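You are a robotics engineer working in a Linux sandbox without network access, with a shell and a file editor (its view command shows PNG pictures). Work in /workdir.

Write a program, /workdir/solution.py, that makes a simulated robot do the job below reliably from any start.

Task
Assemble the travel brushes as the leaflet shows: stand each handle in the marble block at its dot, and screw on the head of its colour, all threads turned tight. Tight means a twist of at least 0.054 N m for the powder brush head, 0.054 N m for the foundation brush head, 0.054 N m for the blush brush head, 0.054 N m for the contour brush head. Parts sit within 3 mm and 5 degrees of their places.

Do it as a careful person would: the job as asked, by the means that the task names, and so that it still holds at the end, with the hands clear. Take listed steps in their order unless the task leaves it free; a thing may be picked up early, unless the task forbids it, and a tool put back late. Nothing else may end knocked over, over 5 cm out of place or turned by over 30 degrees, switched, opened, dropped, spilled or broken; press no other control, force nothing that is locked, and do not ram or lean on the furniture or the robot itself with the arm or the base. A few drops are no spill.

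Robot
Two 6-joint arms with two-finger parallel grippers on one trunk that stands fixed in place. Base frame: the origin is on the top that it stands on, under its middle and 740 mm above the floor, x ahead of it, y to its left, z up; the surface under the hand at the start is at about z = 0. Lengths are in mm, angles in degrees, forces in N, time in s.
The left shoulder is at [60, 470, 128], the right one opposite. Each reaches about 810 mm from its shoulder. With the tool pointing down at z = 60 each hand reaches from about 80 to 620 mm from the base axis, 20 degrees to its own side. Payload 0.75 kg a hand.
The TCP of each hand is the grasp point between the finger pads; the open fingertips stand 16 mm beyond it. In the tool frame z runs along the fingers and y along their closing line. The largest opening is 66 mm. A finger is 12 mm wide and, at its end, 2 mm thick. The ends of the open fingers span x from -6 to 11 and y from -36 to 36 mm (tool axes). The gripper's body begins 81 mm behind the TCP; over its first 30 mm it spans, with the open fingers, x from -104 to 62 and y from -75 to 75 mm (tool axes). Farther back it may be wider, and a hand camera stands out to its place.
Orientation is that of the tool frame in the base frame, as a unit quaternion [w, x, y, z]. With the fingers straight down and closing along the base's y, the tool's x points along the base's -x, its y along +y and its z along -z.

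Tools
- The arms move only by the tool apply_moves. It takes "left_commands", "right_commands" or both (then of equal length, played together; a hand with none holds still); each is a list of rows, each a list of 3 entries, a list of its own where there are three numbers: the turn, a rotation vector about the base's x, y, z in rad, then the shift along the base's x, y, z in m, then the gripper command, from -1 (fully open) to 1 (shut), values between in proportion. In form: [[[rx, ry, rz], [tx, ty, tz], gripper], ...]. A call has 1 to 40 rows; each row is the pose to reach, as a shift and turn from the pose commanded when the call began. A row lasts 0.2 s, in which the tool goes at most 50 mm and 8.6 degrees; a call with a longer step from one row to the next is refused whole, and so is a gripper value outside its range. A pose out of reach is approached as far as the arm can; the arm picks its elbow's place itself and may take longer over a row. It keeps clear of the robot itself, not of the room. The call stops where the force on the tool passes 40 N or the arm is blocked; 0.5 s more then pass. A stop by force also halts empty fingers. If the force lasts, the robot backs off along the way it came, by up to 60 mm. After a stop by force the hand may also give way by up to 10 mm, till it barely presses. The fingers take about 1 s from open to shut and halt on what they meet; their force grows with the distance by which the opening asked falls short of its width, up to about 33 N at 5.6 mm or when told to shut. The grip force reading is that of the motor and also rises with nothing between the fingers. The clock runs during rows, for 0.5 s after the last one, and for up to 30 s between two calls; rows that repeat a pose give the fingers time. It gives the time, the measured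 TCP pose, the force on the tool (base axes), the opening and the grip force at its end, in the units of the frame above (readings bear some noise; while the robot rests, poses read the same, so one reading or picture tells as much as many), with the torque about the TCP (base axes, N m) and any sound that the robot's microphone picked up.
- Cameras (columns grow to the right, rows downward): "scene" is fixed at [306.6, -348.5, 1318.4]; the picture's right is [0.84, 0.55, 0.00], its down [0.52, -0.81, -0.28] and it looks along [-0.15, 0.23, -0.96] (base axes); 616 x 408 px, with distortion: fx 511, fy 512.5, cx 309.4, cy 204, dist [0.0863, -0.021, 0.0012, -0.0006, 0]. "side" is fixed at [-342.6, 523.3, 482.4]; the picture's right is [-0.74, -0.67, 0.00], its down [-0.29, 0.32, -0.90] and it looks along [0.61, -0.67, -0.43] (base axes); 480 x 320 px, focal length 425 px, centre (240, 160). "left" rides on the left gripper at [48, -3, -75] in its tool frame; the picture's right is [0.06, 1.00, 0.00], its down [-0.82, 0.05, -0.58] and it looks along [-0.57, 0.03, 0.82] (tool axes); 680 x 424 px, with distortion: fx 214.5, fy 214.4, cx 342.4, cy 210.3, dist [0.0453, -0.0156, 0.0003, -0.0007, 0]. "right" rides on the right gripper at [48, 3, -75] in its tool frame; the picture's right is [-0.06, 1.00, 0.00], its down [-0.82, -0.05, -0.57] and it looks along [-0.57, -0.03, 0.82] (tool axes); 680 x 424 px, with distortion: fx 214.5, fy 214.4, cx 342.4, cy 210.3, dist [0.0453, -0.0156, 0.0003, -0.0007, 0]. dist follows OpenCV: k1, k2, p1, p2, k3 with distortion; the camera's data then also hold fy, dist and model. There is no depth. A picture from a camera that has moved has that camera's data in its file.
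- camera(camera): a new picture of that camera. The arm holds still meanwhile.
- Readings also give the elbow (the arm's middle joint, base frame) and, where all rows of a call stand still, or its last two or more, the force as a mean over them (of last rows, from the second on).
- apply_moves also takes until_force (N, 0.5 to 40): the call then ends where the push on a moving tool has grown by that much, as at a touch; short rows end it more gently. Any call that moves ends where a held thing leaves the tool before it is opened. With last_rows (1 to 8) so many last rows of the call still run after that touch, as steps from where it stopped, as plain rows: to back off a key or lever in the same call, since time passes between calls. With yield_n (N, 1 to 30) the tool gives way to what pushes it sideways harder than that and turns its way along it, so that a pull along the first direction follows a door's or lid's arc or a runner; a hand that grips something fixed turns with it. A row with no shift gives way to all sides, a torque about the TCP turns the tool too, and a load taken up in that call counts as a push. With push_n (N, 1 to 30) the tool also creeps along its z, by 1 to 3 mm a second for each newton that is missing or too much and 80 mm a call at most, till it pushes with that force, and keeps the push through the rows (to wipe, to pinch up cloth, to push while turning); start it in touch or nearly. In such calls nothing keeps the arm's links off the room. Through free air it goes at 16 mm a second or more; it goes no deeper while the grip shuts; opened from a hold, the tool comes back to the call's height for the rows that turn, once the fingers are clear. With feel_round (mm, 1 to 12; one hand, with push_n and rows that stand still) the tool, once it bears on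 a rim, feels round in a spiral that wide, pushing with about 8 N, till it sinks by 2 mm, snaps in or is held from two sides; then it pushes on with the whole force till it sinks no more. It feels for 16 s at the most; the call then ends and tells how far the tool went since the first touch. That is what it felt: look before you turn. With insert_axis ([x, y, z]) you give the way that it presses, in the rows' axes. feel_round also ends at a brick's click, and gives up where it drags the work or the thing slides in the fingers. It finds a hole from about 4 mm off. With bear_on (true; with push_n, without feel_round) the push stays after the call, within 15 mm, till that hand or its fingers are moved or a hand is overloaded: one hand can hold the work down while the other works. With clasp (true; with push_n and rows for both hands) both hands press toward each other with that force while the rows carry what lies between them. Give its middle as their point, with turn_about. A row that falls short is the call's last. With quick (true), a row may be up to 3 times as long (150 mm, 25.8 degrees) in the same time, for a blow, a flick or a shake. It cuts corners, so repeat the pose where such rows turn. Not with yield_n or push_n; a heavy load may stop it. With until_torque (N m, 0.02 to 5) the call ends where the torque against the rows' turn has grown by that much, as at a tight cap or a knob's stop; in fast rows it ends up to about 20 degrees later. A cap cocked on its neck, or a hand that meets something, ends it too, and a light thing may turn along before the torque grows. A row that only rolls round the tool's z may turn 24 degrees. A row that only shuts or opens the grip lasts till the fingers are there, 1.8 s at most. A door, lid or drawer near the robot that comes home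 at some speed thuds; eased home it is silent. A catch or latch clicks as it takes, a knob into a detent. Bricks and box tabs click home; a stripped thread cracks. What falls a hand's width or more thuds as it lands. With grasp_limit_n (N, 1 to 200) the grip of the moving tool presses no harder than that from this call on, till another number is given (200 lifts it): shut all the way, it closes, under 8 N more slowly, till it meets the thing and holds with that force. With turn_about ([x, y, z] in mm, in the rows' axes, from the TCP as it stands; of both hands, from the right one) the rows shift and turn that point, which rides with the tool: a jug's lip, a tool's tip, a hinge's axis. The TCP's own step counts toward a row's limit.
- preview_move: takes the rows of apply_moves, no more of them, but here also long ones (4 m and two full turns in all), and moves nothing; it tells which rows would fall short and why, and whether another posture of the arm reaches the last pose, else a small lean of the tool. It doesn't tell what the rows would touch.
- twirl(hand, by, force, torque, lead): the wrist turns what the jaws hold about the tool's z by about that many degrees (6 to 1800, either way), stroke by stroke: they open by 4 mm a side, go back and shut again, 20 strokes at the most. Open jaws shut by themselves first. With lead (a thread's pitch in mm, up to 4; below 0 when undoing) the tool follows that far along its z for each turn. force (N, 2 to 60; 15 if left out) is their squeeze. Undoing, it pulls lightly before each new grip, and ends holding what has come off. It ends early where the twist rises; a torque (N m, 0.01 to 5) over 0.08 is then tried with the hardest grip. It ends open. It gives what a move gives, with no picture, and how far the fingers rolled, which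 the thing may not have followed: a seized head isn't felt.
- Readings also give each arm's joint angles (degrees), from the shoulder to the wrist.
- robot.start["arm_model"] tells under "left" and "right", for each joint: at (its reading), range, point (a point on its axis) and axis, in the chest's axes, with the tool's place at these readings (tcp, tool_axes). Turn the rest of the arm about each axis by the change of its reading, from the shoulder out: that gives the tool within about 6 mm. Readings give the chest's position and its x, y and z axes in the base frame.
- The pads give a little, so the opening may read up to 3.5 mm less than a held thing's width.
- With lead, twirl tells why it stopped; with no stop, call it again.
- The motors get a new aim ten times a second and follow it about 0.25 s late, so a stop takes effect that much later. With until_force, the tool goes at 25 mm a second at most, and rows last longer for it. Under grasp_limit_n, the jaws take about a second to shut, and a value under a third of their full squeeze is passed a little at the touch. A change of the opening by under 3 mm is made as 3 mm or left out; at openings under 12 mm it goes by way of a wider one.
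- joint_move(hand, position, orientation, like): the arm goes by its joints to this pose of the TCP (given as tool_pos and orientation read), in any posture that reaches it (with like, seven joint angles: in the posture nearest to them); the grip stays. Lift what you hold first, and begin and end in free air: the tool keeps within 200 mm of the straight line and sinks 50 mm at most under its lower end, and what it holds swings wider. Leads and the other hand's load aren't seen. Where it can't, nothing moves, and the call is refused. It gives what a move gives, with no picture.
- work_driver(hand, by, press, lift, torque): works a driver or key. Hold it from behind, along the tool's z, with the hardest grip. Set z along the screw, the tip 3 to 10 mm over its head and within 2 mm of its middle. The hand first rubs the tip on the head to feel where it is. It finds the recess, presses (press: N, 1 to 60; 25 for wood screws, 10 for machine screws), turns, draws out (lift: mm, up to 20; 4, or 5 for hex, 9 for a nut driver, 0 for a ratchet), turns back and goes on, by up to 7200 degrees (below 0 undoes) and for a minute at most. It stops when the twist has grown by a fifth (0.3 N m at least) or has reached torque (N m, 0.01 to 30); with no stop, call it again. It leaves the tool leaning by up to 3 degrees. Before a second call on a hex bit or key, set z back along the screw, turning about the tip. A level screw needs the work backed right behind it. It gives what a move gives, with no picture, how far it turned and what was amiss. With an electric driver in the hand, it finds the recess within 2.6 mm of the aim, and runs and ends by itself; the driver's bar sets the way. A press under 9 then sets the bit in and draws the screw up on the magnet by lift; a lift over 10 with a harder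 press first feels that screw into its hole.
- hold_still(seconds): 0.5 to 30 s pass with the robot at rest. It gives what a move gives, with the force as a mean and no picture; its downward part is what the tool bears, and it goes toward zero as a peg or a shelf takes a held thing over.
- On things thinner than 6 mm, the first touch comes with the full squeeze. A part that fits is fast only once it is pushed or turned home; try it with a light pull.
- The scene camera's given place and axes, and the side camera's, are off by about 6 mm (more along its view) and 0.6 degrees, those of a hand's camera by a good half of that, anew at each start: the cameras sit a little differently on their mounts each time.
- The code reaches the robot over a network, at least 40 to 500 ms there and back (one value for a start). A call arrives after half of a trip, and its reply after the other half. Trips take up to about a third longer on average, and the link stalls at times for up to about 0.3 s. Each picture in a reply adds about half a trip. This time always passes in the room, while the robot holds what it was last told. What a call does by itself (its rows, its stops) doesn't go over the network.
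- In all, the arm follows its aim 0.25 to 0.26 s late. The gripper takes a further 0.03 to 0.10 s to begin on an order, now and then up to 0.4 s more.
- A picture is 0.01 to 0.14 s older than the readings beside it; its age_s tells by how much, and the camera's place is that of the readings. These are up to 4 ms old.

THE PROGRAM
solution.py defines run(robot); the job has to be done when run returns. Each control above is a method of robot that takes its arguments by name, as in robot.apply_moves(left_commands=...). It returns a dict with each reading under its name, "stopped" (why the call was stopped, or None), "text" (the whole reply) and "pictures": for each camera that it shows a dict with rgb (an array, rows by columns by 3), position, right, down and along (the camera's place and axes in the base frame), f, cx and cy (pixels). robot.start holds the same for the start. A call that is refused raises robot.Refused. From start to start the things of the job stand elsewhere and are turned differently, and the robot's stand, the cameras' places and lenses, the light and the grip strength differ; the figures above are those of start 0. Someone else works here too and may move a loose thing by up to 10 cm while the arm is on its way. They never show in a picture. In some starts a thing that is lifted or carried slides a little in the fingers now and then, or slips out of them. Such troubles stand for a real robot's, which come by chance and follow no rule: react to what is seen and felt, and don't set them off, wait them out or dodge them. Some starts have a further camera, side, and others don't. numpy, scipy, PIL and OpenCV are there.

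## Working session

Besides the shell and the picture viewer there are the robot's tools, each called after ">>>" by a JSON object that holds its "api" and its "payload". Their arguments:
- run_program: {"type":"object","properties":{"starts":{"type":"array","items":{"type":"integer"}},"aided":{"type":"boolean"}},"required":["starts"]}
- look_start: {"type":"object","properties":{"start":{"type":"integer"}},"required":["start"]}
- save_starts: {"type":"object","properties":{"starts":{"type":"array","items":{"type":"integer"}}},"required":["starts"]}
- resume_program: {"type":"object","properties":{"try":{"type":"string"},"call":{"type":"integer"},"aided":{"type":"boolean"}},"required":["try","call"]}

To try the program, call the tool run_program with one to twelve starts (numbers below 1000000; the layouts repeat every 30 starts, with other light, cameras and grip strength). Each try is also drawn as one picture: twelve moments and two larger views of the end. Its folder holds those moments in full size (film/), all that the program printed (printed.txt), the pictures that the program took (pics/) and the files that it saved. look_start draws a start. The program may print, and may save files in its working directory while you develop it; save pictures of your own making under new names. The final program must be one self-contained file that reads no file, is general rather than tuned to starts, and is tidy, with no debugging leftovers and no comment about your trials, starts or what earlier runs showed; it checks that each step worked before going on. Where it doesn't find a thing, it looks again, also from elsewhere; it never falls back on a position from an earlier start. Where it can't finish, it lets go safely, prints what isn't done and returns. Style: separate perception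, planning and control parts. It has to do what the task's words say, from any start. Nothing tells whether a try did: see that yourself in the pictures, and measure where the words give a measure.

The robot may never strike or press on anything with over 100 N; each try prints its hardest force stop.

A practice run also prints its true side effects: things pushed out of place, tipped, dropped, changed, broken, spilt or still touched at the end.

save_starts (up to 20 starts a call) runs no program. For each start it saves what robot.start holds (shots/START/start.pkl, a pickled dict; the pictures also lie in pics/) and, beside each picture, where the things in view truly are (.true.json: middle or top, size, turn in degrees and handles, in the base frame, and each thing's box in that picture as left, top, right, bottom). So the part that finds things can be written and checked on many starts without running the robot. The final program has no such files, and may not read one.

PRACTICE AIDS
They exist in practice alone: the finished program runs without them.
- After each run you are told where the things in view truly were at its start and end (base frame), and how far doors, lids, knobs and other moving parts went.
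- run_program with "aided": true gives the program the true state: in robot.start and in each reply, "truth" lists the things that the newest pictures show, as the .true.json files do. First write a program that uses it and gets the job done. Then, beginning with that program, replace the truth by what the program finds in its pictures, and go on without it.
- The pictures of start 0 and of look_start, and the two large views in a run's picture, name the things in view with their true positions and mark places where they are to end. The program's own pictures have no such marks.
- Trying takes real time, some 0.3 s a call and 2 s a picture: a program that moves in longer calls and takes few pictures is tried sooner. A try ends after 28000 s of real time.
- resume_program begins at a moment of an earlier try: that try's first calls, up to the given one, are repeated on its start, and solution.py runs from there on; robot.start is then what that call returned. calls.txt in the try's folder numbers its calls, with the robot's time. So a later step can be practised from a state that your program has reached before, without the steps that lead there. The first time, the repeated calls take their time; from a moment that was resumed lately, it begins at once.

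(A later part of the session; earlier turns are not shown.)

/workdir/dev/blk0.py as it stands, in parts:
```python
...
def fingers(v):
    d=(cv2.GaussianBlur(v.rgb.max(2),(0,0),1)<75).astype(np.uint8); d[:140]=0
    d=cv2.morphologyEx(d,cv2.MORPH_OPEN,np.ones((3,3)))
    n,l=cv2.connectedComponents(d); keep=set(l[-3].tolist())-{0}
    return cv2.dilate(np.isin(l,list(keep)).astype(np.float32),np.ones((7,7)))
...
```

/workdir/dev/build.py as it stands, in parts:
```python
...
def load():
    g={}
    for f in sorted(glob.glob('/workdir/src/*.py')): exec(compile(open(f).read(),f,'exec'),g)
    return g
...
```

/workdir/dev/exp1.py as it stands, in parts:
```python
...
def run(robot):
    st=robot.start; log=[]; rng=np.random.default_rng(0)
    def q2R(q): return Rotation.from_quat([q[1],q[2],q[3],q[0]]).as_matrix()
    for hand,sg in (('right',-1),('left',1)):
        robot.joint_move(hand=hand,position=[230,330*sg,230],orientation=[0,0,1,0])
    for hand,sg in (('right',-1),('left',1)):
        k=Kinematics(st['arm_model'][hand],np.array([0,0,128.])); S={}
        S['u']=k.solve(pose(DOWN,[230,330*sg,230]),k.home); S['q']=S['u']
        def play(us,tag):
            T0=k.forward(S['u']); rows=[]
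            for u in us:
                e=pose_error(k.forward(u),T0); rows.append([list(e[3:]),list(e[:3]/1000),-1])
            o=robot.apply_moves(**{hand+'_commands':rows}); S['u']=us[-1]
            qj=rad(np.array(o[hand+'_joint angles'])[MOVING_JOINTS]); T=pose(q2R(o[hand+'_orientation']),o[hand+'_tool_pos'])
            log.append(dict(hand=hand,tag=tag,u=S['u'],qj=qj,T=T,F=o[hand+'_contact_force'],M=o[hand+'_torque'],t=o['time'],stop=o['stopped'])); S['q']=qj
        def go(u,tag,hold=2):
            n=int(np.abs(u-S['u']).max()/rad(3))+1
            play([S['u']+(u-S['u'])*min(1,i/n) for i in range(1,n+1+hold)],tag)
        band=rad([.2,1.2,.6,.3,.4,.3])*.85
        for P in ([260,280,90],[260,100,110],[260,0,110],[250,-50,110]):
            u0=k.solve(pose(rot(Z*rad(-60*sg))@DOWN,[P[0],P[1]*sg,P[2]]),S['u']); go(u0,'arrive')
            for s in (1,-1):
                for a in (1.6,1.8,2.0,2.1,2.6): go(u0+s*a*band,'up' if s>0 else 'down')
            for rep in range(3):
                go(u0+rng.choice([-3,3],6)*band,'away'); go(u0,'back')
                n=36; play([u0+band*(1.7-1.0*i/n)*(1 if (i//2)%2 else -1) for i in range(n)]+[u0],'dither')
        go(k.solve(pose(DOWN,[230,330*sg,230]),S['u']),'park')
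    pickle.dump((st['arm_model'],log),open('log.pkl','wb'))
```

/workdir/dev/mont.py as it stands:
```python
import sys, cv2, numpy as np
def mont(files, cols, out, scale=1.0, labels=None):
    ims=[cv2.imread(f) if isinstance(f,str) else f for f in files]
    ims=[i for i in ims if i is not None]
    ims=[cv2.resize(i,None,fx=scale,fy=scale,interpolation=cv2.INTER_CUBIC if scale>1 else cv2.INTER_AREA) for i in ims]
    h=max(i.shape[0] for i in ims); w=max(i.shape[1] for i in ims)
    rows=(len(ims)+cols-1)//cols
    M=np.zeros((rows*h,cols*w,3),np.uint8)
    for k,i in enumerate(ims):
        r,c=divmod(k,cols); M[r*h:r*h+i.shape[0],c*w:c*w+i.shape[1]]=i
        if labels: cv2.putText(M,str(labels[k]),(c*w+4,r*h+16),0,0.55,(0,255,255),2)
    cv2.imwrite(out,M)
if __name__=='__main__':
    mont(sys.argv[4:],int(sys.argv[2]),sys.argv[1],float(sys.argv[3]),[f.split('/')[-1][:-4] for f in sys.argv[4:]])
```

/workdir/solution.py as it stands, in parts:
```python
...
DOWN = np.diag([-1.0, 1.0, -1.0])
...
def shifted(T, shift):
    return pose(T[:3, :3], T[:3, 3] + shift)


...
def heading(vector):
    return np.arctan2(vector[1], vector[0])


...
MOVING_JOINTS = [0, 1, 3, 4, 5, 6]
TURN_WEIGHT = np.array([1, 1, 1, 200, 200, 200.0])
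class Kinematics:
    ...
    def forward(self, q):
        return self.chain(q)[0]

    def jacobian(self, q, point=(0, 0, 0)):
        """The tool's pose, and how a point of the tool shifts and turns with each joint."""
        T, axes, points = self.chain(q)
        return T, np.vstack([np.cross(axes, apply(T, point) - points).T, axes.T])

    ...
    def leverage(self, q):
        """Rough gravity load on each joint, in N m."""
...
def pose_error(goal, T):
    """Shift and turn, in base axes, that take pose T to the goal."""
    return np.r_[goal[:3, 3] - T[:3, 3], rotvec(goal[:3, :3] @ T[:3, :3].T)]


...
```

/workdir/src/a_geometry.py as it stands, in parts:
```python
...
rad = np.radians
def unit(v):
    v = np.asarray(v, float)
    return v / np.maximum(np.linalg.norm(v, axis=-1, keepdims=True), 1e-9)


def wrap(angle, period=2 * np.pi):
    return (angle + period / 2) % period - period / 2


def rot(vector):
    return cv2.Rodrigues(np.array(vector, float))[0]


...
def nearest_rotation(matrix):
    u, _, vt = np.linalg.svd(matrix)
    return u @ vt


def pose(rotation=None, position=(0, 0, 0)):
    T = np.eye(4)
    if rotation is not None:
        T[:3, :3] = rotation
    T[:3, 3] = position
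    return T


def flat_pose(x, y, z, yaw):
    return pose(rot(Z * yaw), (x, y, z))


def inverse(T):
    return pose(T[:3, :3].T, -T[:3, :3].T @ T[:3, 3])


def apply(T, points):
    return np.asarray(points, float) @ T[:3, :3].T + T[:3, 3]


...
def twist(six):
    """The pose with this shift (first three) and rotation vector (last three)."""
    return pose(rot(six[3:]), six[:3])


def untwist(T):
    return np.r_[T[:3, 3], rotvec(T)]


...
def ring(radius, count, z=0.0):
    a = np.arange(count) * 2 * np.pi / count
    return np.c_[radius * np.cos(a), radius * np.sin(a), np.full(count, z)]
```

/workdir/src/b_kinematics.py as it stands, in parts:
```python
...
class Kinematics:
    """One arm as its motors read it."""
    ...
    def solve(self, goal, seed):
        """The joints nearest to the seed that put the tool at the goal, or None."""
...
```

```bash
cd /workdir
cat > src/c_parts.py <<'E'
# ======================================================================================
# The things of the job, and the hand
# ======================================================================================

COLOURS = ("pink", "teal", "black", "purple")           # in the order of the block's dots
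LEAFLET_ORDER = ("teal", "pink", "purple", "black")
ABSORBS = {"pink": Y, "teal": X, "black": np.ones(3) / 3, "purple": Y}
GREY = np.ones(3) / 3

# The block's frame lies in the middle of its top face, x along the sockets.
BLOCK_HALF = (118.0, 30.0)
BLOCK_TOP = 36.0
SOCKET_HALF = 8.75
SOCKETS = {colour: X * (k - 1.5) * 62.0 for k, colour in enumerate(COLOURS)}
DOT_OFFSET = -19.0 * Y
DOT_RADIUS = 6.5

# A finger's outline in the tool frame, with y counted from its pad.
FINGER_OUTLINE = np.array([[14.9, 17.1, -18.0], [8.6, 0.1, 16.7], [-1.5, -0.2, 15.8], [-19.3, 4.8, -32.0]])
FINGER_HULLS = (
    np.array([[8.6, 0, 16.7], [-1.5, 0, 15.8], [20, 31, -46], [17, 5, -42], [-30, 7, -60], [-30, 31, -60]]),
    np.array([[17, 5, -41], [22, 9, -44], [22, 70, -44], [27, 9, -58], [-30, 7, -60], [-30, 70, -60],
              [-20, 7, -85], [-20, 70, -85]]))
FULL_OPENING = 66.0
FINGERTIP = 16.0


def box_corners(low, high):
    return np.array([[x, y, z] for x in (low[0], high[0]) for y in (low[1], high[1]) for z in (low[2], high[2])],
                    float)


def finger_points(points, opening, side):
    return (points + Y * opening / 2) * [1, side, 1]
E
cat > src/d_views.py <<'E'
# ======================================================================================
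# Perception: pictures, and fitting a shape's edges to them
# ======================================================================================

LINEAR_LIGHT = ((np.arange(256) / 255.0) ** 2.2).astype(np.float32)


def given_camera_pose(picture):
    axes = np.array([picture["right"], picture["down"], picture["along"]], float).T
    return pose(nearest_rotation(axes), picture["position"])


def sample(image, pixels):
    grid = np.asarray(pixels, np.float32).reshape(-1, pixels.shape[-2], 2)
    values = cv2.remap(image, grid, None, cv2.INTER_LINEAR, borderMode=cv2.BORDER_REPLICATE)
    return values.reshape(pixels.shape[:-1] + image.shape[2:])


class View:
    """One picture with its lens, its camera's pose, and a mask of what is hidden in it."""

    def __init__(self, picture):
        self.light = LINEAR_LIGHT[np.asarray(picture["rgb"], np.uint8)]
        self.focal = np.array([picture["f"], picture.get("fy", picture["f"])], float)
        self.centre = np.array([picture["cx"], picture["cy"]], float)
        self.lens = np.array(picture.get("dist", np.zeros(5)), float)
        self.camera = given_camera_pose(picture)
        self.hidden = np.zeros(self.light.shape[:2], np.uint8)
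        self.joints = None
        self.tool = None

    def project(self, points):
        local = apply(inverse(self.camera), points)
        depth = np.maximum(local[..., 2], 1.0)
        x, y = local[..., 0] / depth, local[..., 1] / depth
        r2 = np.minimum(x * x + y * y, 4.0)
        k1, k2, p1, p2, k3 = self.lens
        gain = 1 + r2 * (k1 + r2 * (k2 + r2 * k3))
        u = x * gain + 2 * p1 * x * y + p2 * (r2 + 2 * x * x)
        v = y * gain + 2 * p2 * x * y + p1 * (r2 + 2 * y * y)
        return np.clip(np.stack([u, v], -1) * self.focal + self.centre, -5000, 5000)

    def outline_mask(self, hulls, margin=3):
        """The pixels that these convex bodies cover."""
        mask = np.zeros_like(self.hidden)
        for points in hulls:
            points = points[apply(inverse(self.camera), points)[:, 2] > 3]
            if len(points) >= 3:
                cv2.fillConvexPoly(mask, cv2.convexHull(np.round(self.project(points)).astype(np.int32)), 1)
        return cv2.dilate(mask, np.ones((2 * margin + 1, 2 * margin + 1), np.uint8))

    def shows(self, pixels, hidden=None):
        hidden = self.hidden if hidden is None else hidden | self.hidden
        height, width = hidden.shape
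        u, v = np.moveaxis(np.round(pixels).astype(int), -1, 0)
        inside = (u > 2) & (u < width - 3) & (v > 2) & (v < height - 3)
        return inside & (hidden[np.clip(v, 0, height - 1), np.clip(u, 0, width - 1)] == 0)

    def plan_view(self, xs, ys, z):
        """The picture laid out on a level grid, and where it is valid."""
        points = np.stack([*np.meshgrid(xs, ys), np.full((len(ys), len(xs)), float(z))], -1)
        pixels = self.project(points)
        valid = self.shows(pixels) & (apply(inverse(self.camera), points)[..., 2] > 10)
        return sample(cv2.GaussianBlur(self.light, (0, 0), 0.6), pixels), valid


class Edges:
    """Points on a shape's edges. Along `outward` the light in `channel` rises."""

    def __init__(self):
        self.points, self.along, self.outward, self.channel = (np.zeros((0, 3)) for _ in range(4))

    def add(self, points, along, outward, channel):
        points = np.atleast_2d(points)
        for name, value in (("points", points), ("along", along), ("outward", outward), ("channel", channel)):
            setattr(self, name, np.vstack([getattr(self, name), np.broadcast_to(value, points.shape)]))

    def line(self, a, b, count, outward, channel, inset=0.12):
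        t = np.linspace(inset, 1 - inset, count)[:, None]
        self.add(a * (1 - t) + b * t, unit(b - a), outward, channel)


def locate_edges(view, T, edges, reach, hidden=None):
    """Search across each expected edge. Gives the pixels, the normals, and which are in sight and found."""
    pixels = view.project(apply(T, edges.points))
    along = unit(view.project(apply(T, edges.points + 0.2 * edges.along)) - pixels)
    normals = np.c_[-along[:, 1], along[:, 0]]
    outward = view.project(apply(T, edges.points + 0.2 * edges.outward)) - pixels
    normals *= np.where((outward * normals).sum(1) < 0, -1, 1)[:, None]
    steps = np.arange(-reach - 2.5, reach + 2.6, 0.5)
    across = pixels[:, None] + normals[:, None] * steps[None, :, None]
    profile = sum(sample(view.light, across + along[:, None] * k) for k in (-1, 0, 1)) / 3
    profile = cv2.GaussianBlur(profile, (0, 1), 1.2, sigmaY=1e-3)
    slope = np.einsum("nsc,nc->ns", np.gradient(profile, axis=1) * 2, edges.channel)
    contrast = slope / (np.einsum("nsc,nc->ns", profile, np.abs(edges.channel)) + 0.02)
    peak = np.zeros(slope.shape, bool)
    peak[:, 4:-4] = (slope[:, 4:-4] >= slope[:, 3:-5]) & (slope[:, 4:-4] >= slope[:, 5:-3])
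    merit = np.where(peak, np.minimum(contrast, 0.5) * np.exp(-0.5 * (steps / reach) ** 2), -1)
    rows, best = np.arange(len(pixels)), np.clip(merit.argmax(1), 1, len(steps) - 2)
    a, b, c = (slope[rows, best + k] for k in (-1, 0, 1))
    offset = steps[best] + 0.5 * np.clip(0.5 * (a - c) / np.minimum(a - 2 * b + c, -1e-9), -1, 1)
    found_at = pixels + normals * offset[:, None]
    in_sight = view.shows(pixels, hidden) & (apply(inverse(view.camera) @ T, edges.points)[:, 2] > 10)
    found = in_sight & peak[rows, best] & (contrast[rows, best] > 0.035) & view.shows(found_at, hidden)
    return found_at, normals, in_sight, found


class Fit:
    """A shape's fitted pose. The covariance is that of a twist in the shape's own frame."""

    def __init__(self, T, covariance, in_sight, matched):
        self.pose, self.covariance = T, covariance
        self.in_sight, self.matched = in_sight, matched
        self.share = matched / max(in_sight, 1)


def spread(shift, degrees):
    """A covariance from standard deviations in mm and degrees."""
    return np.diag(np.r_[np.broadcast_to(shift, 3), rad(np.broadcast_to(degrees, 3))] ** 2)


def fit_edges(view, edges_for, T, covariance, reaches, hidden=None, prior=None):
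    """Move a shape from pose T until its edges lie on those of the picture.

    `edges_for` gives the shape's edges for an eye in the shape's frame. The covariance tells how far
    the shape may be from the prior pose, which is T unless given.
    """
    prior = T if prior is None else prior
    information = np.linalg.inv(covariance)
    nudges = [twist(step) for step in np.diag([0.1, 0.1, 0.1, 0.001, 0.001, 0.001])]
    for reach in reaches:
        edges = edges_for(apply(inverse(T), view.camera[:3, 3]))
        target, normals, in_sight, found = locate_edges(view, T, edges, reach, hidden)

        def misses(candidate):
            return ((view.project(apply(candidate, edges.points)) - target) * normals).sum(1)

        for scale in (reach / 2, reach / 4, max(reach / 6, 0.3)):
            miss = misses(T)
            J = np.array([misses(T @ nudge) - miss for nudge in nudges]).T / [0.1, 0.1, 0.1, 0.001, 0.001, 0.001]
            weights = found / (1 + (miss / scale) ** 2) / max(scale, 0.6) ** 2
            normal_matrix = J.T @ (J * weights[:, None]) + information
            pull = J.T @ (weights * miss) + information @ untwist(inverse(prior) @ T)
            T = T @ twist(-np.linalg.solve(normal_matrix, pull))
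    matched = found & (np.abs(misses(T)) < 0.7)
    return Fit(T, np.linalg.inv(normal_matrix), int(in_sight.sum()), int(matched.sum()))


def finger_hulls(tool, opening):
    return [apply(tool, finger_points(hull, opening, side)) for hull in FINGER_HULLS for side in (-1, 1)]


def fit_fingers(view, tool, opening):
    """The tool's pose as its camera sees it, from the outline of the fingers."""
    edges = Edges()
    for side in (-1, 1):
        a, b, c, d = finger_points(FINGER_OUTLINE, opening, side)
        edges.line(a, b, 16, X, GREY, 0.07)
        edges.line(b, c, 6, -side * Y, GREY, 0.25)
        edges.line(c, d, 16, -side * Y, GREY, 0.07)
    doubt = spread(3.0, 0.4)
    fits = [fit_edges(view, lambda eye: edges, tool, doubt, reaches)
            for reaches in ((24, 12, 6, 3, 2), (10, 5, 3, 2))]
    return max(fits, key=lambda fit: fit.matched)
E
cat > src/e_block.py <<'E'
# ======================================================================================
# Perception: the marble block
# ======================================================================================


def block_edges(filled=()):
    edges = Edges()
    for colour, socket in SOCKETS.items():
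        for n in (X, Y, -X, -Y) if colour not in filled else ():
            side = np.cross(Z, n)
            edges.line(socket + (n - side) * SOCKET_HALF, socket + (n + side) * SOCKET_HALF, 5, n, GREY, 0.15)
        rim = ring(1.0, 14)
        edges.add(socket + DOT_OFFSET + rim * DOT_RADIUS, np.cross(Z, rim), rim, ABSORBS[colour])
    length, width = BLOCK_HALF
    for s in (1, -1):
        edges.line(np.array([-length, s * width, 0]), np.array([length, s * width, 0]), 24, -s * Y, Z, 0.03)
        edges.line(np.array([s * length, -width, 0]), np.array([s * length, width, 0]), 8, -s * X, Z, 0.08)
    return edges


def fit_block(view, guess, covariance, reaches, filled=(), hidden=None):
    edges = block_edges(filled)
    fit = fit_edges(view, lambda eye: edges, guess, covariance, reaches, hidden)
    return fit if fit.matched >= 45 and fit.share > 0.55 else None


def darkening(plan, width):
    """For each colour channel, how much darker spots up to this many cells wide are than their ground."""
    level = np.log(plan + 0.01) / 2.2
    kernel = cv2.getStructuringElement(cv2.MORPH_ELLIPSE, (width, width))
    return cv2.morphologyEx(cv2.GaussianBlur(level, (0, 0), 0.7), cv2.MORPH_CLOSE, kernel) - level


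def colour_evidence(dark):
    """Maps from 0 to 1 of how much a darkening looks like each colour."""
    r, g, b = np.moveaxis(dark, -1, 0)
    raw = {"pink": np.minimum(g - r, 2 * (g - b)) / 0.3, "teal": (r - np.maximum(g, b)) / 0.3,
           "black": dark.min(-1) / 0.8, "purple": np.minimum(g - b, 2 * (g - r)) / 0.3}
    return {colour: np.tanh(np.maximum(value, 0)) for colour, value in raw.items()}


def search_block(view, filled=(), cell=2.0):
    """Find the block anywhere on the table by its pattern of dots and sockets."""
    xs, ys = np.arange(20, 480, cell), np.arange(-340, 380, cell)
    plan, valid = view.plan_view(xs, ys, BLOCK_TOP)
    dark = cv2.GaussianBlur(darkening(plan, 13), (0, 0), 1.5)
    dots = colour_evidence(dark)
    holes = np.tanh(cv2.GaussianBlur(dark.min(-1), (0, 0), 1.5) / 0.5)
    places = np.array([SOCKETS[c] + DOT_OFFSET for c in COLOURS] + [SOCKETS[c] for c in COLOURS])
    pad = 64
    maps = [np.pad(m * valid, pad) for m in [dots[c] for c in COLOURS] + [holes] * 4]
    blurred = [cv2.GaussianBlur(cv2.dilate(m, np.ones((3, 3))), (0, 0), 1) for m in maps]
    candidates = []
    for yaw in rad(np.arange(0, 360, 3)):
        for scale in (0.92, 0.96, 1.0, 1.04, 1.08):
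            cells = np.round(places @ rot(Z * yaw).T * scale / cell).astype(int)[:, :2] + pad
            score = sum(m[j:j + len(ys), i:i + len(xs)] for m, (i, j) in zip(blurred, cells))
            row, column = np.unravel_index(score.argmax(), score.shape)
            candidates.append((score[row, column], yaw, cells + (column, row), (xs[column], ys[row])))
    candidates.sort(key=lambda candidate: -candidate[0])
    tried = []
    for _, yaw, cells, middle in candidates:
        if len(tried) == 4:
            break
        if any(abs(wrap(yaw - other)) < rad(10) for other in tried):
            continue
        tried.append(yaw)
        guess = flat_pose(*middle, BLOCK_TOP, yaw)
        spots = [(place, peak_near(m, i, j)) for place, m, (i, j) in zip(places, maps, cells)]
        spots = [(place, np.r_[(xs[0], ys[0]) + (spot - pad) * cell, BLOCK_TOP]) for place, spot in spots
                 if spot is not None]
        if len(spots) < 3:
            continue
        model, seen = (np.array(column) for column in zip(*spots))
        result = least_squares(
            lambda x: np.r_[(view.project(apply(guess @ twist(x), model)) - view.project(seen)).ravel(),
                            x * [0.05, 0.05, 0.1, 25, 25, 1]], np.zeros(6), loss="soft_l1")
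        fit = fit_block(view, guess @ twist(result.x), spread(20.0, 8.0), (8, 5, 3, 2, 2), filled)
        if fit and fit.matched >= 70:
            return fit
    return None


def peak_near(evidence, column, row, radius=3):
    window = evidence[row - radius:row + radius + 1, column - radius:column + radius + 1]
    if window.size == 0 or window.max() < 0.3:
        return None
    weights = np.maximum(window - 0.7 * window.max(), 0)
    steps = np.arange(-radius, radius + 1)
    return np.array([column + weights.sum(0) @ steps / weights.sum(), row + weights.sum(1) @ steps / weights.sum()])
E
cat > dev/t_block.py <<'E'
import sys,pickle,time; import build; globals().update(build.load())
np.set_printoptions(precision=2,suppress=True,linewidth=200)
def q2R(q): return Rotation.from_quat([q[1],q[2],q[3],q[0]]).as_matrix()
mt=pickle.load(open('mt.pkl','rb')); D=[];S=[]
for st in range(30):
    s=pickle.load(open(f'../shots/{st}/start.pkl','rb'))
    for k,h in enumerate(('left','right')):
        v=View(s['pictures'][h]); tool=pose(q2R(s[h+'_orientation']),s[h+'_tool_pos']); f=fit_fingers(v,tool,66.)
        M=inverse(f.pose)@v.camera; D.append(M[:3,3]-[47.9,-3 if k==0 else 3,-74.5]-mt[2*st+k,:3]); S.append(f.share)
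print(np.mean(D,0),np.std(D,0),np.abs(D).max(0),np.sort(S)[:5],np.sqrt(np.diag(f.covariance))*[1,1,1,57,57,57])
m,TT,log=pickle.load(open('calb21_2.2.pkl','rb')); ims=[]
for hand in ('left','right'):
    Ms=[untwist(inverse(pose(q2R(e['o'][hand+'_orientation']),e['o'][hand+'_tool_pos']))@given_camera_pose(e['pic'])) for e in log if e['hand']==hand]
    print(np.mean(Ms,0),np.std(Ms,0)*[1,1,1,57,57,57])
e=log[24]; v=View(e['pic']); f=fit_fingers(v,pose(q2R(e['o']['left_orientation']),e['o']['left_tool_pos']),66.); M=inverse(f.pose)@v.camera
for k in (24,26,27,28):
    e=log[k]; v=View(e['pic']); v.hidden=v.outline_mask(finger_hulls(v.camera@inverse(M),e['o']['left_opening']))
    t=time.time(); b=search_block(v); print(time.time()-t,b and (b.matched,b.share,b.pose[:3,3]))
    im=e['pic']['rgb'][...,::-1].copy(); cv2.drawContours(im,cv2.findContours(v.hidden,cv2.RETR_LIST,cv2.CHAIN_APPROX_NONE)[0],-1,(0,255,0)); ims.append(im[120:])
from mont import mont; mont(ims,2,'../view/a.png',.8)
E
cd dev; python3 t_block.py
```

```text
[ 0.03 -0.08 -0.03] [0.38 0.83 0.48] [2.87 6.3  3.55] [0.93 0.95 0.95 0.95 0.95] [0.07 0.07 0.18 0.19 0.2  0.14]
[ 47.49  -2.72 -74.72  -0.49  -0.46   1.46] [0.23 0.29 0.17 0.07 0.05 0.04]
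[ 47.64   3.25 -74.12  -0.47  -0.5    1.57] [0.27 0.3  0.19 0.07 0.05 0.05]
0.15578460693359375 (168, 0.8936170212765957, array([286.13, -57.83,  38.9 ]))
0.14760255813598633 (138, 0.8734177215189873, array([286.14, -57.93,  38.99]))
0.14195775985717773 (122, 0.9104477611940298, array([286.08, -57.94,  39.01]))
0.22858238220214844 None
```

View /workdir/view/a.png

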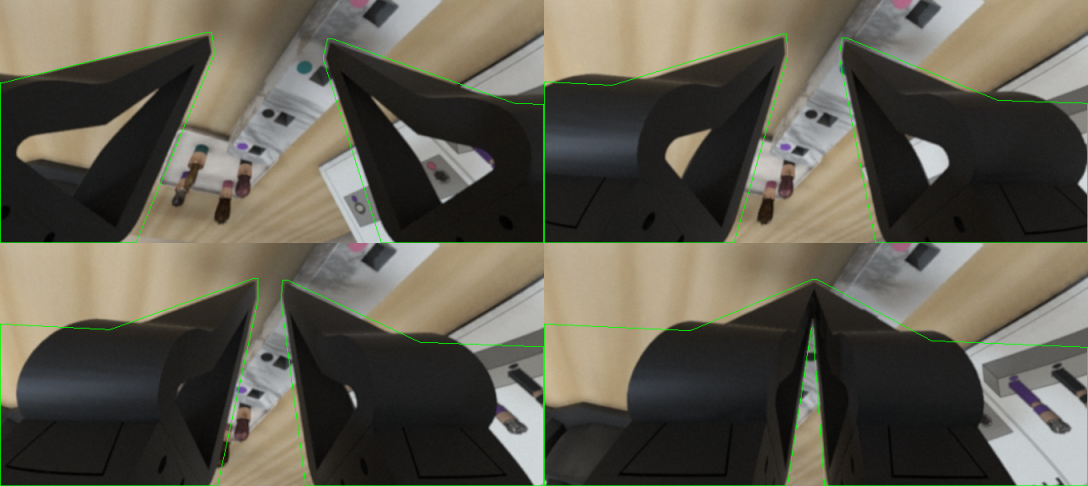

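```bash
cd /workdir; sed -i 's/np.array(\[\[17, 5, -41\], \[22, 9, -44\], \[22, 70, -44\], \[27, 9, -58\]/np.array([[17, 5, -41], [23, 9, -43], [23, 70, -43], [28, 9, -56]/' src/c_parts.py
cat > src/h_calibration.py <<'E'
# ======================================================================================
# Perception: where the hands truly are
# ======================================================================================


def adjoint(T):
    """Takes a twist in the frame T to the frame that T is given in."""
    R, p = T[:3, :3], T[:3, 3]
    return np.block([[R, np.cross(p, R.T).T], [np.zeros((3, 3)), R]])


def whitener(covariance):
    return np.linalg.inv(np.linalg.cholesky(covariance))


class ArmModel:
    """Corrects an arm's readings by joint offsets, sag under its weight, and the camera's seat."""

    DOUBT = np.r_[rad([1.5, 1.2, 1.5, 3.5, 3.5, 5.0]), rad([0.06, 0.08, 0.4])]

    def __init__(self, kinematics):
        self.kinematics = kinematics
        self.values = np.zeros(15)
        self.seat = None
        self.seat_whitener = None

    def set_seat(self, finger_fit, camera):
        self.seat = inverse(finger_fit.pose) @ camera
        self.seat_whitener = whitener(finger_fit.covariance + spread(0.3, 0.1))

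    def correction(self, q, values=None, load=None):
        values = self.values if values is None else values
        load = self.kinematics.leverage(q) if load is None else load
        return values[:6] + load * [0, values[6], values[7], 0, values[8], 0]

    def tool(self, q, values=None, load=None):
        return self.kinematics.forward(q + self.correction(q, values, load))

    def mount(self, values=None):
        return twist((self.values if values is None else values)[9:]) @ self.seat

    def solve(self, goal, seed):
        """The joint readings at which the tool is truly at the goal, or None."""
        true = self.kinematics.solve(goal, seed + self.correction(seed))
        return None if true is None else true - self.correction(true - self.values[:6])

    def prior_misfit(self, values):
        return np.r_[values[:9] / self.DOUBT, self.seat_whitener @ values[9:]]


class Calibration:
    """Fits both arm models to sightings of the block, which lies flat on the table."""

    def __init__(self, models):
        self.models = models
        self.sightings = []
        self.places = []

    def new_place(self, block):
        self.places.append(np.r_[block[:2, 3], heading(block[:3, 0])])

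    def add(self, hand, view, fit):
        in_camera = inverse(view.camera) @ fit.pose
        to_block = adjoint(inverse(in_camera))
        covariance = fit.covariance + spread(0.15, 0.12) + to_block @ spread(0.4, 0.15) @ to_block.T
        load = self.models[hand].kinematics.leverage(view.joints)
        self.sightings.append((hand, view.joints, load, in_camera, whitener(covariance), len(self.places) - 1))

    def block(self):
        x, y, yaw = self.places[-1]
        return flat_pose(x, y, BLOCK_TOP, yaw)

    def refit(self):
        hands = list(self.models)

        def split(x):
            return dict(zip(hands, x[:30].reshape(2, 15))), x[30:].reshape(-1, 3)

        def misfit(x):
            values, places = split(x)
            parts = [self.models[hand].prior_misfit(values[hand]) for hand in hands]
            for hand, q, load, in_camera, weight, place in self.sightings:
                model = self.models[hand]
                seen = model.tool(q, values[hand], load) @ model.mount(values[hand]) @ in_camera
                block = flat_pose(*places[place, :2], BLOCK_TOP, places[place, 2])
                parts.append(weight @ untwist(inverse(seen) @ block))
            return np.concatenate(parts)

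        start = np.concatenate([self.models[hand].values for hand in hands] + self.places)
        result = least_squares(misfit, start, x_scale="jac", loss="soft_l1", f_scale=2.0, max_nfev=25, ftol=1e-4)
        values, places = split(result.x)
        for hand in hands:
            self.models[hand].values = values[hand]
        self.places = list(places)
        note("calibration", [np.r_[np.degrees(values[h][:9]), values[h][9:12]] for h in hands], places,  #DEV
             np.sqrt((result.fun[30:].reshape(-1, 6) ** 2).mean(1)))  #DEV
E
cat > src/m_arm.py <<'E'
# ======================================================================================
# Control: one arm
# ======================================================================================


class Trouble(Exception):
    """A step did not work out."""


def read_pose(reply, hand):
    w, x, y, z = reply[hand + "_orientation"]
    return pose(Rotation.from_quat([x, y, z, w]).as_matrix(), reply[hand + "_tool_pos"])


def blend(a, b, share):
    step = pose_error(b, a) * share
    return pose(rot(step[3:]) @ a[:3, :3], a[:3, 3] + step[:3])


class Arm:
    """Moves one arm to true poses, allowing for the sag and friction of its joints."""

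    def __init__(self, robot, hand):
        self.robot, self.hand = robot, hand
        self.kinematics = Kinematics(robot.start["arm_model"][hand], np.array(robot.start["chest position"]))
        self.model = ArmModel(self.kinematics)
        self.grip = -1.0
        self.read(robot.start)
        self.aim = self.joints.copy()
        self.given_mounts = []

    # ---- readings

    def read(self, reply):
        q = rad(np.array(reply[self.hand + "_joint angles"])[MOVING_JOINTS])
        T, J = self.kinematics.jacobian(q)
        self.read_pose = read_pose(reply, self.hand)
        weights = np.r_[np.full(3, 1 / 0.1), np.full(3, 1 / rad(0.06))]
        system = np.vstack([J * weights[:, None], np.eye(6) / rad(0.05)])
        error = np.r_[pose_error(self.read_pose, T) * weights, np.zeros(6)]
        self.joints = q + np.linalg.lstsq(system, error, rcond=None)[0]
        self.opening = reply[self.hand + "_opening"]
        self.reply = reply
        clock(reply)  #DEV

    @property
    def tool(self):
        return self.model.tool(self.joints)

    def picture(self):
        view = View(self.robot.camera(camera=self.hand)["pictures"][self.hand])
        self.given_mounts.append(inverse(self.read_pose) @ view.camera)
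        first = self.given_mounts[0]
        given = first @ twist(np.median([untwist(inverse(first) @ m) for m in self.given_mounts], axis=0))
        T, J = self.kinematics.jacobian(self.joints)
        error = pose_error(view.camera @ inverse(given), T)
        system = np.vstack([J * TURN_WEIGHT[:, None], np.eye(6) * 20])
        view.joints = self.joints + np.linalg.lstsq(system, np.r_[error * TURN_WEIGHT, np.zeros(6)], rcond=None)[0]
        return view

    def look(self):
        """A new picture, with the true pose of its camera and the fingers masked."""
        view = self.picture()
        view.tool = self.model.tool(view.joints)
        view.camera = view.tool @ self.model.mount()
        view.hidden = view.outline_mask(finger_hulls(view.tool, self.opening))
        keep(self, view)  #DEV
        return view

    # ---- rows

    def friction(self, q):
        """The middle and half width of the band in which each joint ignores its aim."""
        load = self.kinematics.leverage(q)
        middle = rad([0, -0.2 - 0.145 * load[1], -0.115 * load[2], -0.1 * load[3], -0.1 * load[4], 0])
        half = rad([0.17, 0.35 + 0.1 * abs(load[1]), 0.38, 0.12, 0.22, 0.2])
        return middle, half

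    def play(self, aims, **options):
        """Send these joint aims as rows, split where a step is longer than a row can be."""
        poses, last, last_pose = [], self.aim, self.kinematics.forward(self.aim)
        for aim in aims:
            goal = self.kinematics.forward(aim)
            step = pose_error(goal, last_pose)
            count = int(max(np.linalg.norm(step[:3]) / 45, np.linalg.norm(step[3:]) / rad(8))) + 1
            poses += [last + (aim - last) * k / count for k in range(1, count + 1)]
            last, last_pose = aim, goal
        for first in range(0, len(poses), 40):
            start = self.kinematics.forward(self.aim)
            steps = [pose_error(self.kinematics.forward(aim), start) for aim in poses[first:first + 40]]
            rows = [[step[3:].tolist(), (step[:3] / 1000).tolist(), self.grip] for step in steps]
            reply = self.robot.apply_moves(**{self.hand + "_commands": rows}, **options)
            self.aim = poses[first:first + 40][-1]
            self.read(reply)
            if reply["stopped"]:
                note("STOPPED", self.hand, reply["stopped"], reply["text"])  #DEV
                return False
        return True

    def aims_for(self, path, push=0.85):
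        """Aims that lead each joint by its friction, so that it follows the path of joint readings."""
        aims, last, lead = [], self.joints, np.zeros(6)
        for q in path:
            middle, half = self.friction(q)
            if np.any(q != last):
                lead = np.tanh((q - last) / rad(0.04))
            aims.append(q + middle + push * half * lead)
            last = q
        return aims

    def take_aim(self, goal):
        """Go to this pose of the readings by the joints, so that the aim is known exactly."""
        x, y, z, w = Rotation.from_matrix(goal[:3, :3]).as_quat().tolist()
        aim = self.kinematics.solve(goal, self.joints)
        like = np.insert(np.degrees(aim), 2, 0.0).tolist()
        self.read(self.robot.joint_move(hand=self.hand, position=goal[:3, 3].tolist(), orientation=[w, x, y, z],
                                        like=like))
        self.aim = aim

    # ---- moves

    def line(self, start, seed, goal, step):
        """Joint readings along a straight line."""
        change = pose_error(goal, start)
        count = int(max(np.linalg.norm(change[:3]) / step, np.linalg.norm(change[3:]) / rad(7))) + 1
        path = []
        for k in range(1, count + 1):
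            seed = self.model.solve(blend(start, goal, k / count), seed)
            if seed is None:
                raise Trouble(f"the {self.hand} arm does not reach")
            path.append(seed)
        return path

    def swing(self, start, goal):
        """Joint readings evenly from one posture to another."""
        count = int(np.max(np.abs(goal - start) / rad([4, 4, 5, 7, 7, 7]))) + 1
        return [start + (goal - start) * k / count for k in range(1, count + 1)]

    def follow(self, path, rest=1, **options):
        return self.play(self.aims_for(path + path[-1:] * rest), **options)

    def move(self, goal, step=30.0, rest=1, **options):
        return self.follow(self.line(self.tool, self.joints, goal, step), rest, **options)

    def settle(self, goal, point=(0, 0, 0), tolerance=(0.5, 0.5, 1.5), tries=4):
        """Work off what friction leaves of the way to the goal, with most care for one point of the tool."""
        weights = 1 / np.r_[tolerance, rad([0.5, 0.5, 0.7])]
        reluctance = np.diag(1 / rad([0.5, 0.3, 0.3, 1.0, 1.0, 1.0]))
        boost, last_lead = np.zeros(6), np.zeros(6)
        for _ in range(tries):
            T, J = self.kinematics.jacobian(self.joints + self.model.correction(self.joints), point)
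            error = np.r_[apply(goal, point) - apply(T, point), pose_error(goal, T)[3:]] * weights
            note("settle", self.hand, error / weights * [1, 1, 1, 57.3, 57.3, 57.3], level=2)  #DEV
            if np.abs(error).max() < 1:
                return True
            system = np.vstack([J * weights[:, None], 0.3 * reluctance])
            change = np.linalg.lstsq(system, np.r_[error, np.zeros(6)], rcond=None)[0]
            lead = np.sign(change) * (np.abs(change) > rad(0.035))
            boost = np.where(lead * last_lead > 0, boost + 0.7 * np.minimum(np.abs(change), rad(0.3)), 0)
            middle, half = self.friction(self.joints)
            self.play([self.joints + change + middle + lead * (0.85 * half + boost)] * 2)
            last_lead = lead
        return False

    def set_opening(self, opening, rows=3, **options):
        self.grip = float(np.clip(1 - 2 * opening / FULL_OPENING, -1, 1))
        middle, _ = self.friction(self.joints)
        self.play([self.joints + middle] * rows, **options)
E
cat > src/a_zdev.py <<'E'
import pickle, atexit  #DEV
_DEV = {"t": 0.0, "n": 0, "views": []}  #DEV
np.set_printoptions(precision=2, suppress=True, linewidth=220)  #DEV
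def clock(reply):  #DEV
    _DEV["t"] = max(_DEV["t"], reply["time"])  #DEV
def note(*args, level=1):  #DEV
    with open("log.txt", "a") as f: print(f"{_DEV['t']:.0f}" + " " * level, *[round(float(a), 2) if isinstance(a, (float, np.floating)) else a for a in args], file=f)  #DEV
def keep(arm, view):  #DEV
    _DEV["n"] += 1; view.number = _DEV["n"]  #DEV
    rgb = np.round(255 * view.light ** (1 / 2.2)).astype(np.uint8)  #DEV
    pickle.dump(dict(png=cv2.imencode(".png", rgb)[1], hand=arm.hand, camera=view.camera, tool=view.tool, opening=arm.opening, joints=view.joints, t=_DEV["t"], focal=view.focal, centre=view.centre, lens=view.lens), open(f"v{view.number:03d}.pkl", "wb"))  #DEV
    note("view", view.number, arm.hand, view.tool[:3, 3], arm.opening, level=2)  #DEV
E
cat > dev/build.py <<'E'
import glob,sys,re
def source(extra=(),final=False):
    parts=[open(f).read() for f in sorted(glob.glob('/workdir/src/*.py'))+list(extra)]
    if final: parts=[''.join(l for l in p.splitlines(True) if not l.rstrip().endswith('#DEV')) for p in parts]
    return '\n\n'.join(p.strip('\n')+'\n' for p in parts if p.strip())
def load():
    g={}
    for f in sorted(glob.glob('/workdir/src/*.py')): exec(compile(open(f).read(),f,'exec'),g)
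    g['note']=lambda *a,level=1: print(*a) if level<=g.get('LEVEL',1) else None
    import pickle,cv2
    def load_view(run,n):
        d=pickle.load(open(f'/workdir/runs/{run}/v{n:03d}.pkl','rb')); rgb=cv2.imdecode(d['png'],1)
        v=g['View'](dict(rgb=rgb,f=d['focal'][0],fy=d['focal'][1],cx=d['centre'][0],cy=d['centre'][1],dist=d['lens'],right=d['camera'][:3,0],down=d['camera'][:3,1],along=d['camera'][:3,2],position=d['camera'][:3,3]))
        v.tool=d['tool']; v.joints=d['joints']; v.opening=d['opening']; v.bgr=rgb[...,::-1].copy(); v.hand=d['hand']; v.number=n
        v.hidden=v.outline_mask(g['finger_hulls'](v.tool,v.opening)); return v
    g['load_view']=load_view
    return g
if __name__=='__main__':
    a=sys.argv[1:]; open('/workdir/solution.py','w').write(source([x for x in a if x!='final'],'final' in a))
E
cat > dev/exp2.py <<'E'
def truth_of(reply):
    tr=reply['truth']; return {t['name']:t for t in (tr if isinstance(tr,list) else tr['things'])}
def upright(p,yaw,pitch=0): return pose(rot(Z*rad(yaw))@rot(-Y*rad(pitch))@DOWN,p)
def calibrate(robot):
    arms={h:Arm(robot,h) for h in('left','right')}; cal=Calibration({h:a.model for h,a in arms.items()}); SG={'left':1,'right':-1}
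    for h,a in arms.items():
        a.take_aim(upright([230,300*SG[h],230],-45*SG[h]))
    for h,a in arms.items():
        v=a.picture(); f=fit_fingers(v,a.kinematics.forward(v.joints),a.opening); a.model.set_seat(f,v.camera); note('fingers',f.share,a.model.seat[:3,3])
    for h,a in arms.items():
        sg=SG[h]; B=np.array([250,0,36.]) if not cal.places else cal.block()[:3,3]
        for yaw,pitch,dist,off in ((-85,25,290,30),(-90,0,220,20),(-150,10,200,20),(-10,10,200,30),(-60,30,170,0),(-45,0,170,40)):
            R=upright([0,0,0],yaw*sg,pitch)[:3,:3]; cam=B+[0,off*sg,0]-R@[-.3,0,.95]*dist
            q=a.model.solve(pose(R,cam-R@[48,0,-75]),a.joints)
            if q is None: continue
            a.follow(a.swing(a.joints,q)); v=a.look(); f=search_block(v)
            note('block',f and (f.matched,round(f.share,2),f.pose[:3,3]))
            if f:
                if not cal.places: cal.new_place(f.pose); B=f.pose[:3,3]
                cal.add(h,v,f)
        cal.refit()
        a.move(shifted(a.tool,Z*60)); a.follow(a.swing(a.joints,a.model.solve(upright([230,300*sg,230],-45*sg),a.joints)))
    return arms,cal
def run(robot):
    T=truth_of(robot.start); arms,cal=calibrate(robot); L,R=arms['left'],arms['right']
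    def swing(a,goal,seed=None):
        q=a.model.solve(goal,a.joints if seed is None else seed); a.follow(a.swing(a.joints,q)); note('swing',a.hand,np.degrees(q),np.degrees(a.aim-a.joints))
    for name in ('foundation','contour','blush','powder'):
        c=np.array(T[name+' brush head']['centre']); c[2]=0
        if name=='foundation':
            swing(R,upright(c+[-20,-40,150],0)); R.look()
        R.move(upright(c+[-25,0,75],0,25)); R.look()
    R.move(upright(c+[-25,0,200],0)); 
    H=T['teal brush handle']; c=np.array(H['centre']); yaw=H['yaw']+90; h=rot(Z*rad(yaw))@X
    G=upright(c-h*(42.5-22)+Z*10,yaw+180)@pose(None,[-3,0,0])
    swing(L,shifted(G,Z*130),L.joints+rad([0,0,0,0,0,-120])); L.look()
    L.grip=1-2*38/66; L.move(shifted(G,Z*35)); L.settle(shifted(G,Z*35)); L.look()
    L.move(G,step=10); L.settle(G,tolerance=(1,1,1)); L.look()
    L.set_opening(0); note('grip',L.opening,L.reply['left_finger_force']); L.look()
    hold=inverse(L.tool)@pose(np.c_[np.cross(np.cross(h,Z),h),np.cross(h,Z),h],c-h*42.5)
    L.move(shifted(G,Z*190)); L.look()
    HO=pose(np.c_[Z,-X,-Y],[240,-80,225])
    swing(L,HO,rad([55,-20,115,130,53,-65])); L.settle(HO,tolerance=(2,2,2)); L.look()
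    P=L.tool@hold; note('handle',P)
    R.grip=1-2*44/66
    for yaw in(0,180):
        G=upright(apply(P,[0,0,61]),yaw)
        swing(R,shifted(G,Z*45+Y*-60),R.joints+rad([0,0,0,0,0,yaw*.6])*-1); R.look()
    R.move(shifted(G,Z*45)); R.settle(shifted(G,Z*45)); R.look(); L.look()
    R.move(G,step=10); R.settle(G); R.look(); L.look(); robot.camera(camera='scene'); robot.camera(camera='side')
    R.set_opening(0); note('grip',R.opening); R.look()
    L.set_opening(44); L.move(L.tool@pose(None,[0,0,-50])); L.look(); R.look()
    L.move(L.tool@pose(None,[20,0,-100])); L.look()
E
python3 dev/build.py dev/exp2.py; cd dev; python3 - <<'E'
import build,pickle; globals().update(build.load())
s=pickle.load(open('../shots/0/start.pkl','rb')); np.set_printoptions(precision=1,suppress=True)
k=Kinematics(s['arm_model']['left'],np.array([0,0,128.]))
for seed in ([55,-20,115,130,53,-65],[55,-20,115,130,53,65],[55,-20,115,-130,53,-65],[55,-20,115,-130,53,65]):
    q=k.solve(pose(np.c_[Z,-X,-Y],[240,-80,225]),rad(seed)); print(np.degrees(q))
print(np.degrees(k.solve(pose(rot(Z*rad(180))@DOWN,[240,250,225]),k.home-rad([0,0,0,0,0,150]))))
k=Kinematics(s['arm_model']['right'],np.array([0,0,128.]))
for yaw in(0,90,170,-90): print(np.degrees(k.solve(pose(rot(Z*rad(yaw))@DOWN,[240,-80,280]),k.home)))
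E
```

```text
[ 62.8  17.6 107.2 138.   43.1  33.3]
[ 62.8  17.6 107.2 138.   43.1  33.3]
[  62.8   17.6  107.2 -222.    43.1   33.3]
[  62.8   17.6  107.2 -222.    43.1   33.3]
[  50.7  -14.2  105.8   -0.    88.3 -129.3]
[ 65.2  16.1  58.4   0.  105.5  65.2]
[ 65.2  16.1  58.5  -0.  105.5 -24.8]
[  65.2   16.1   58.5   -0.   105.4 -104.8]
[ 65.2  16.1  58.5   0.  105.4 155.2]
```

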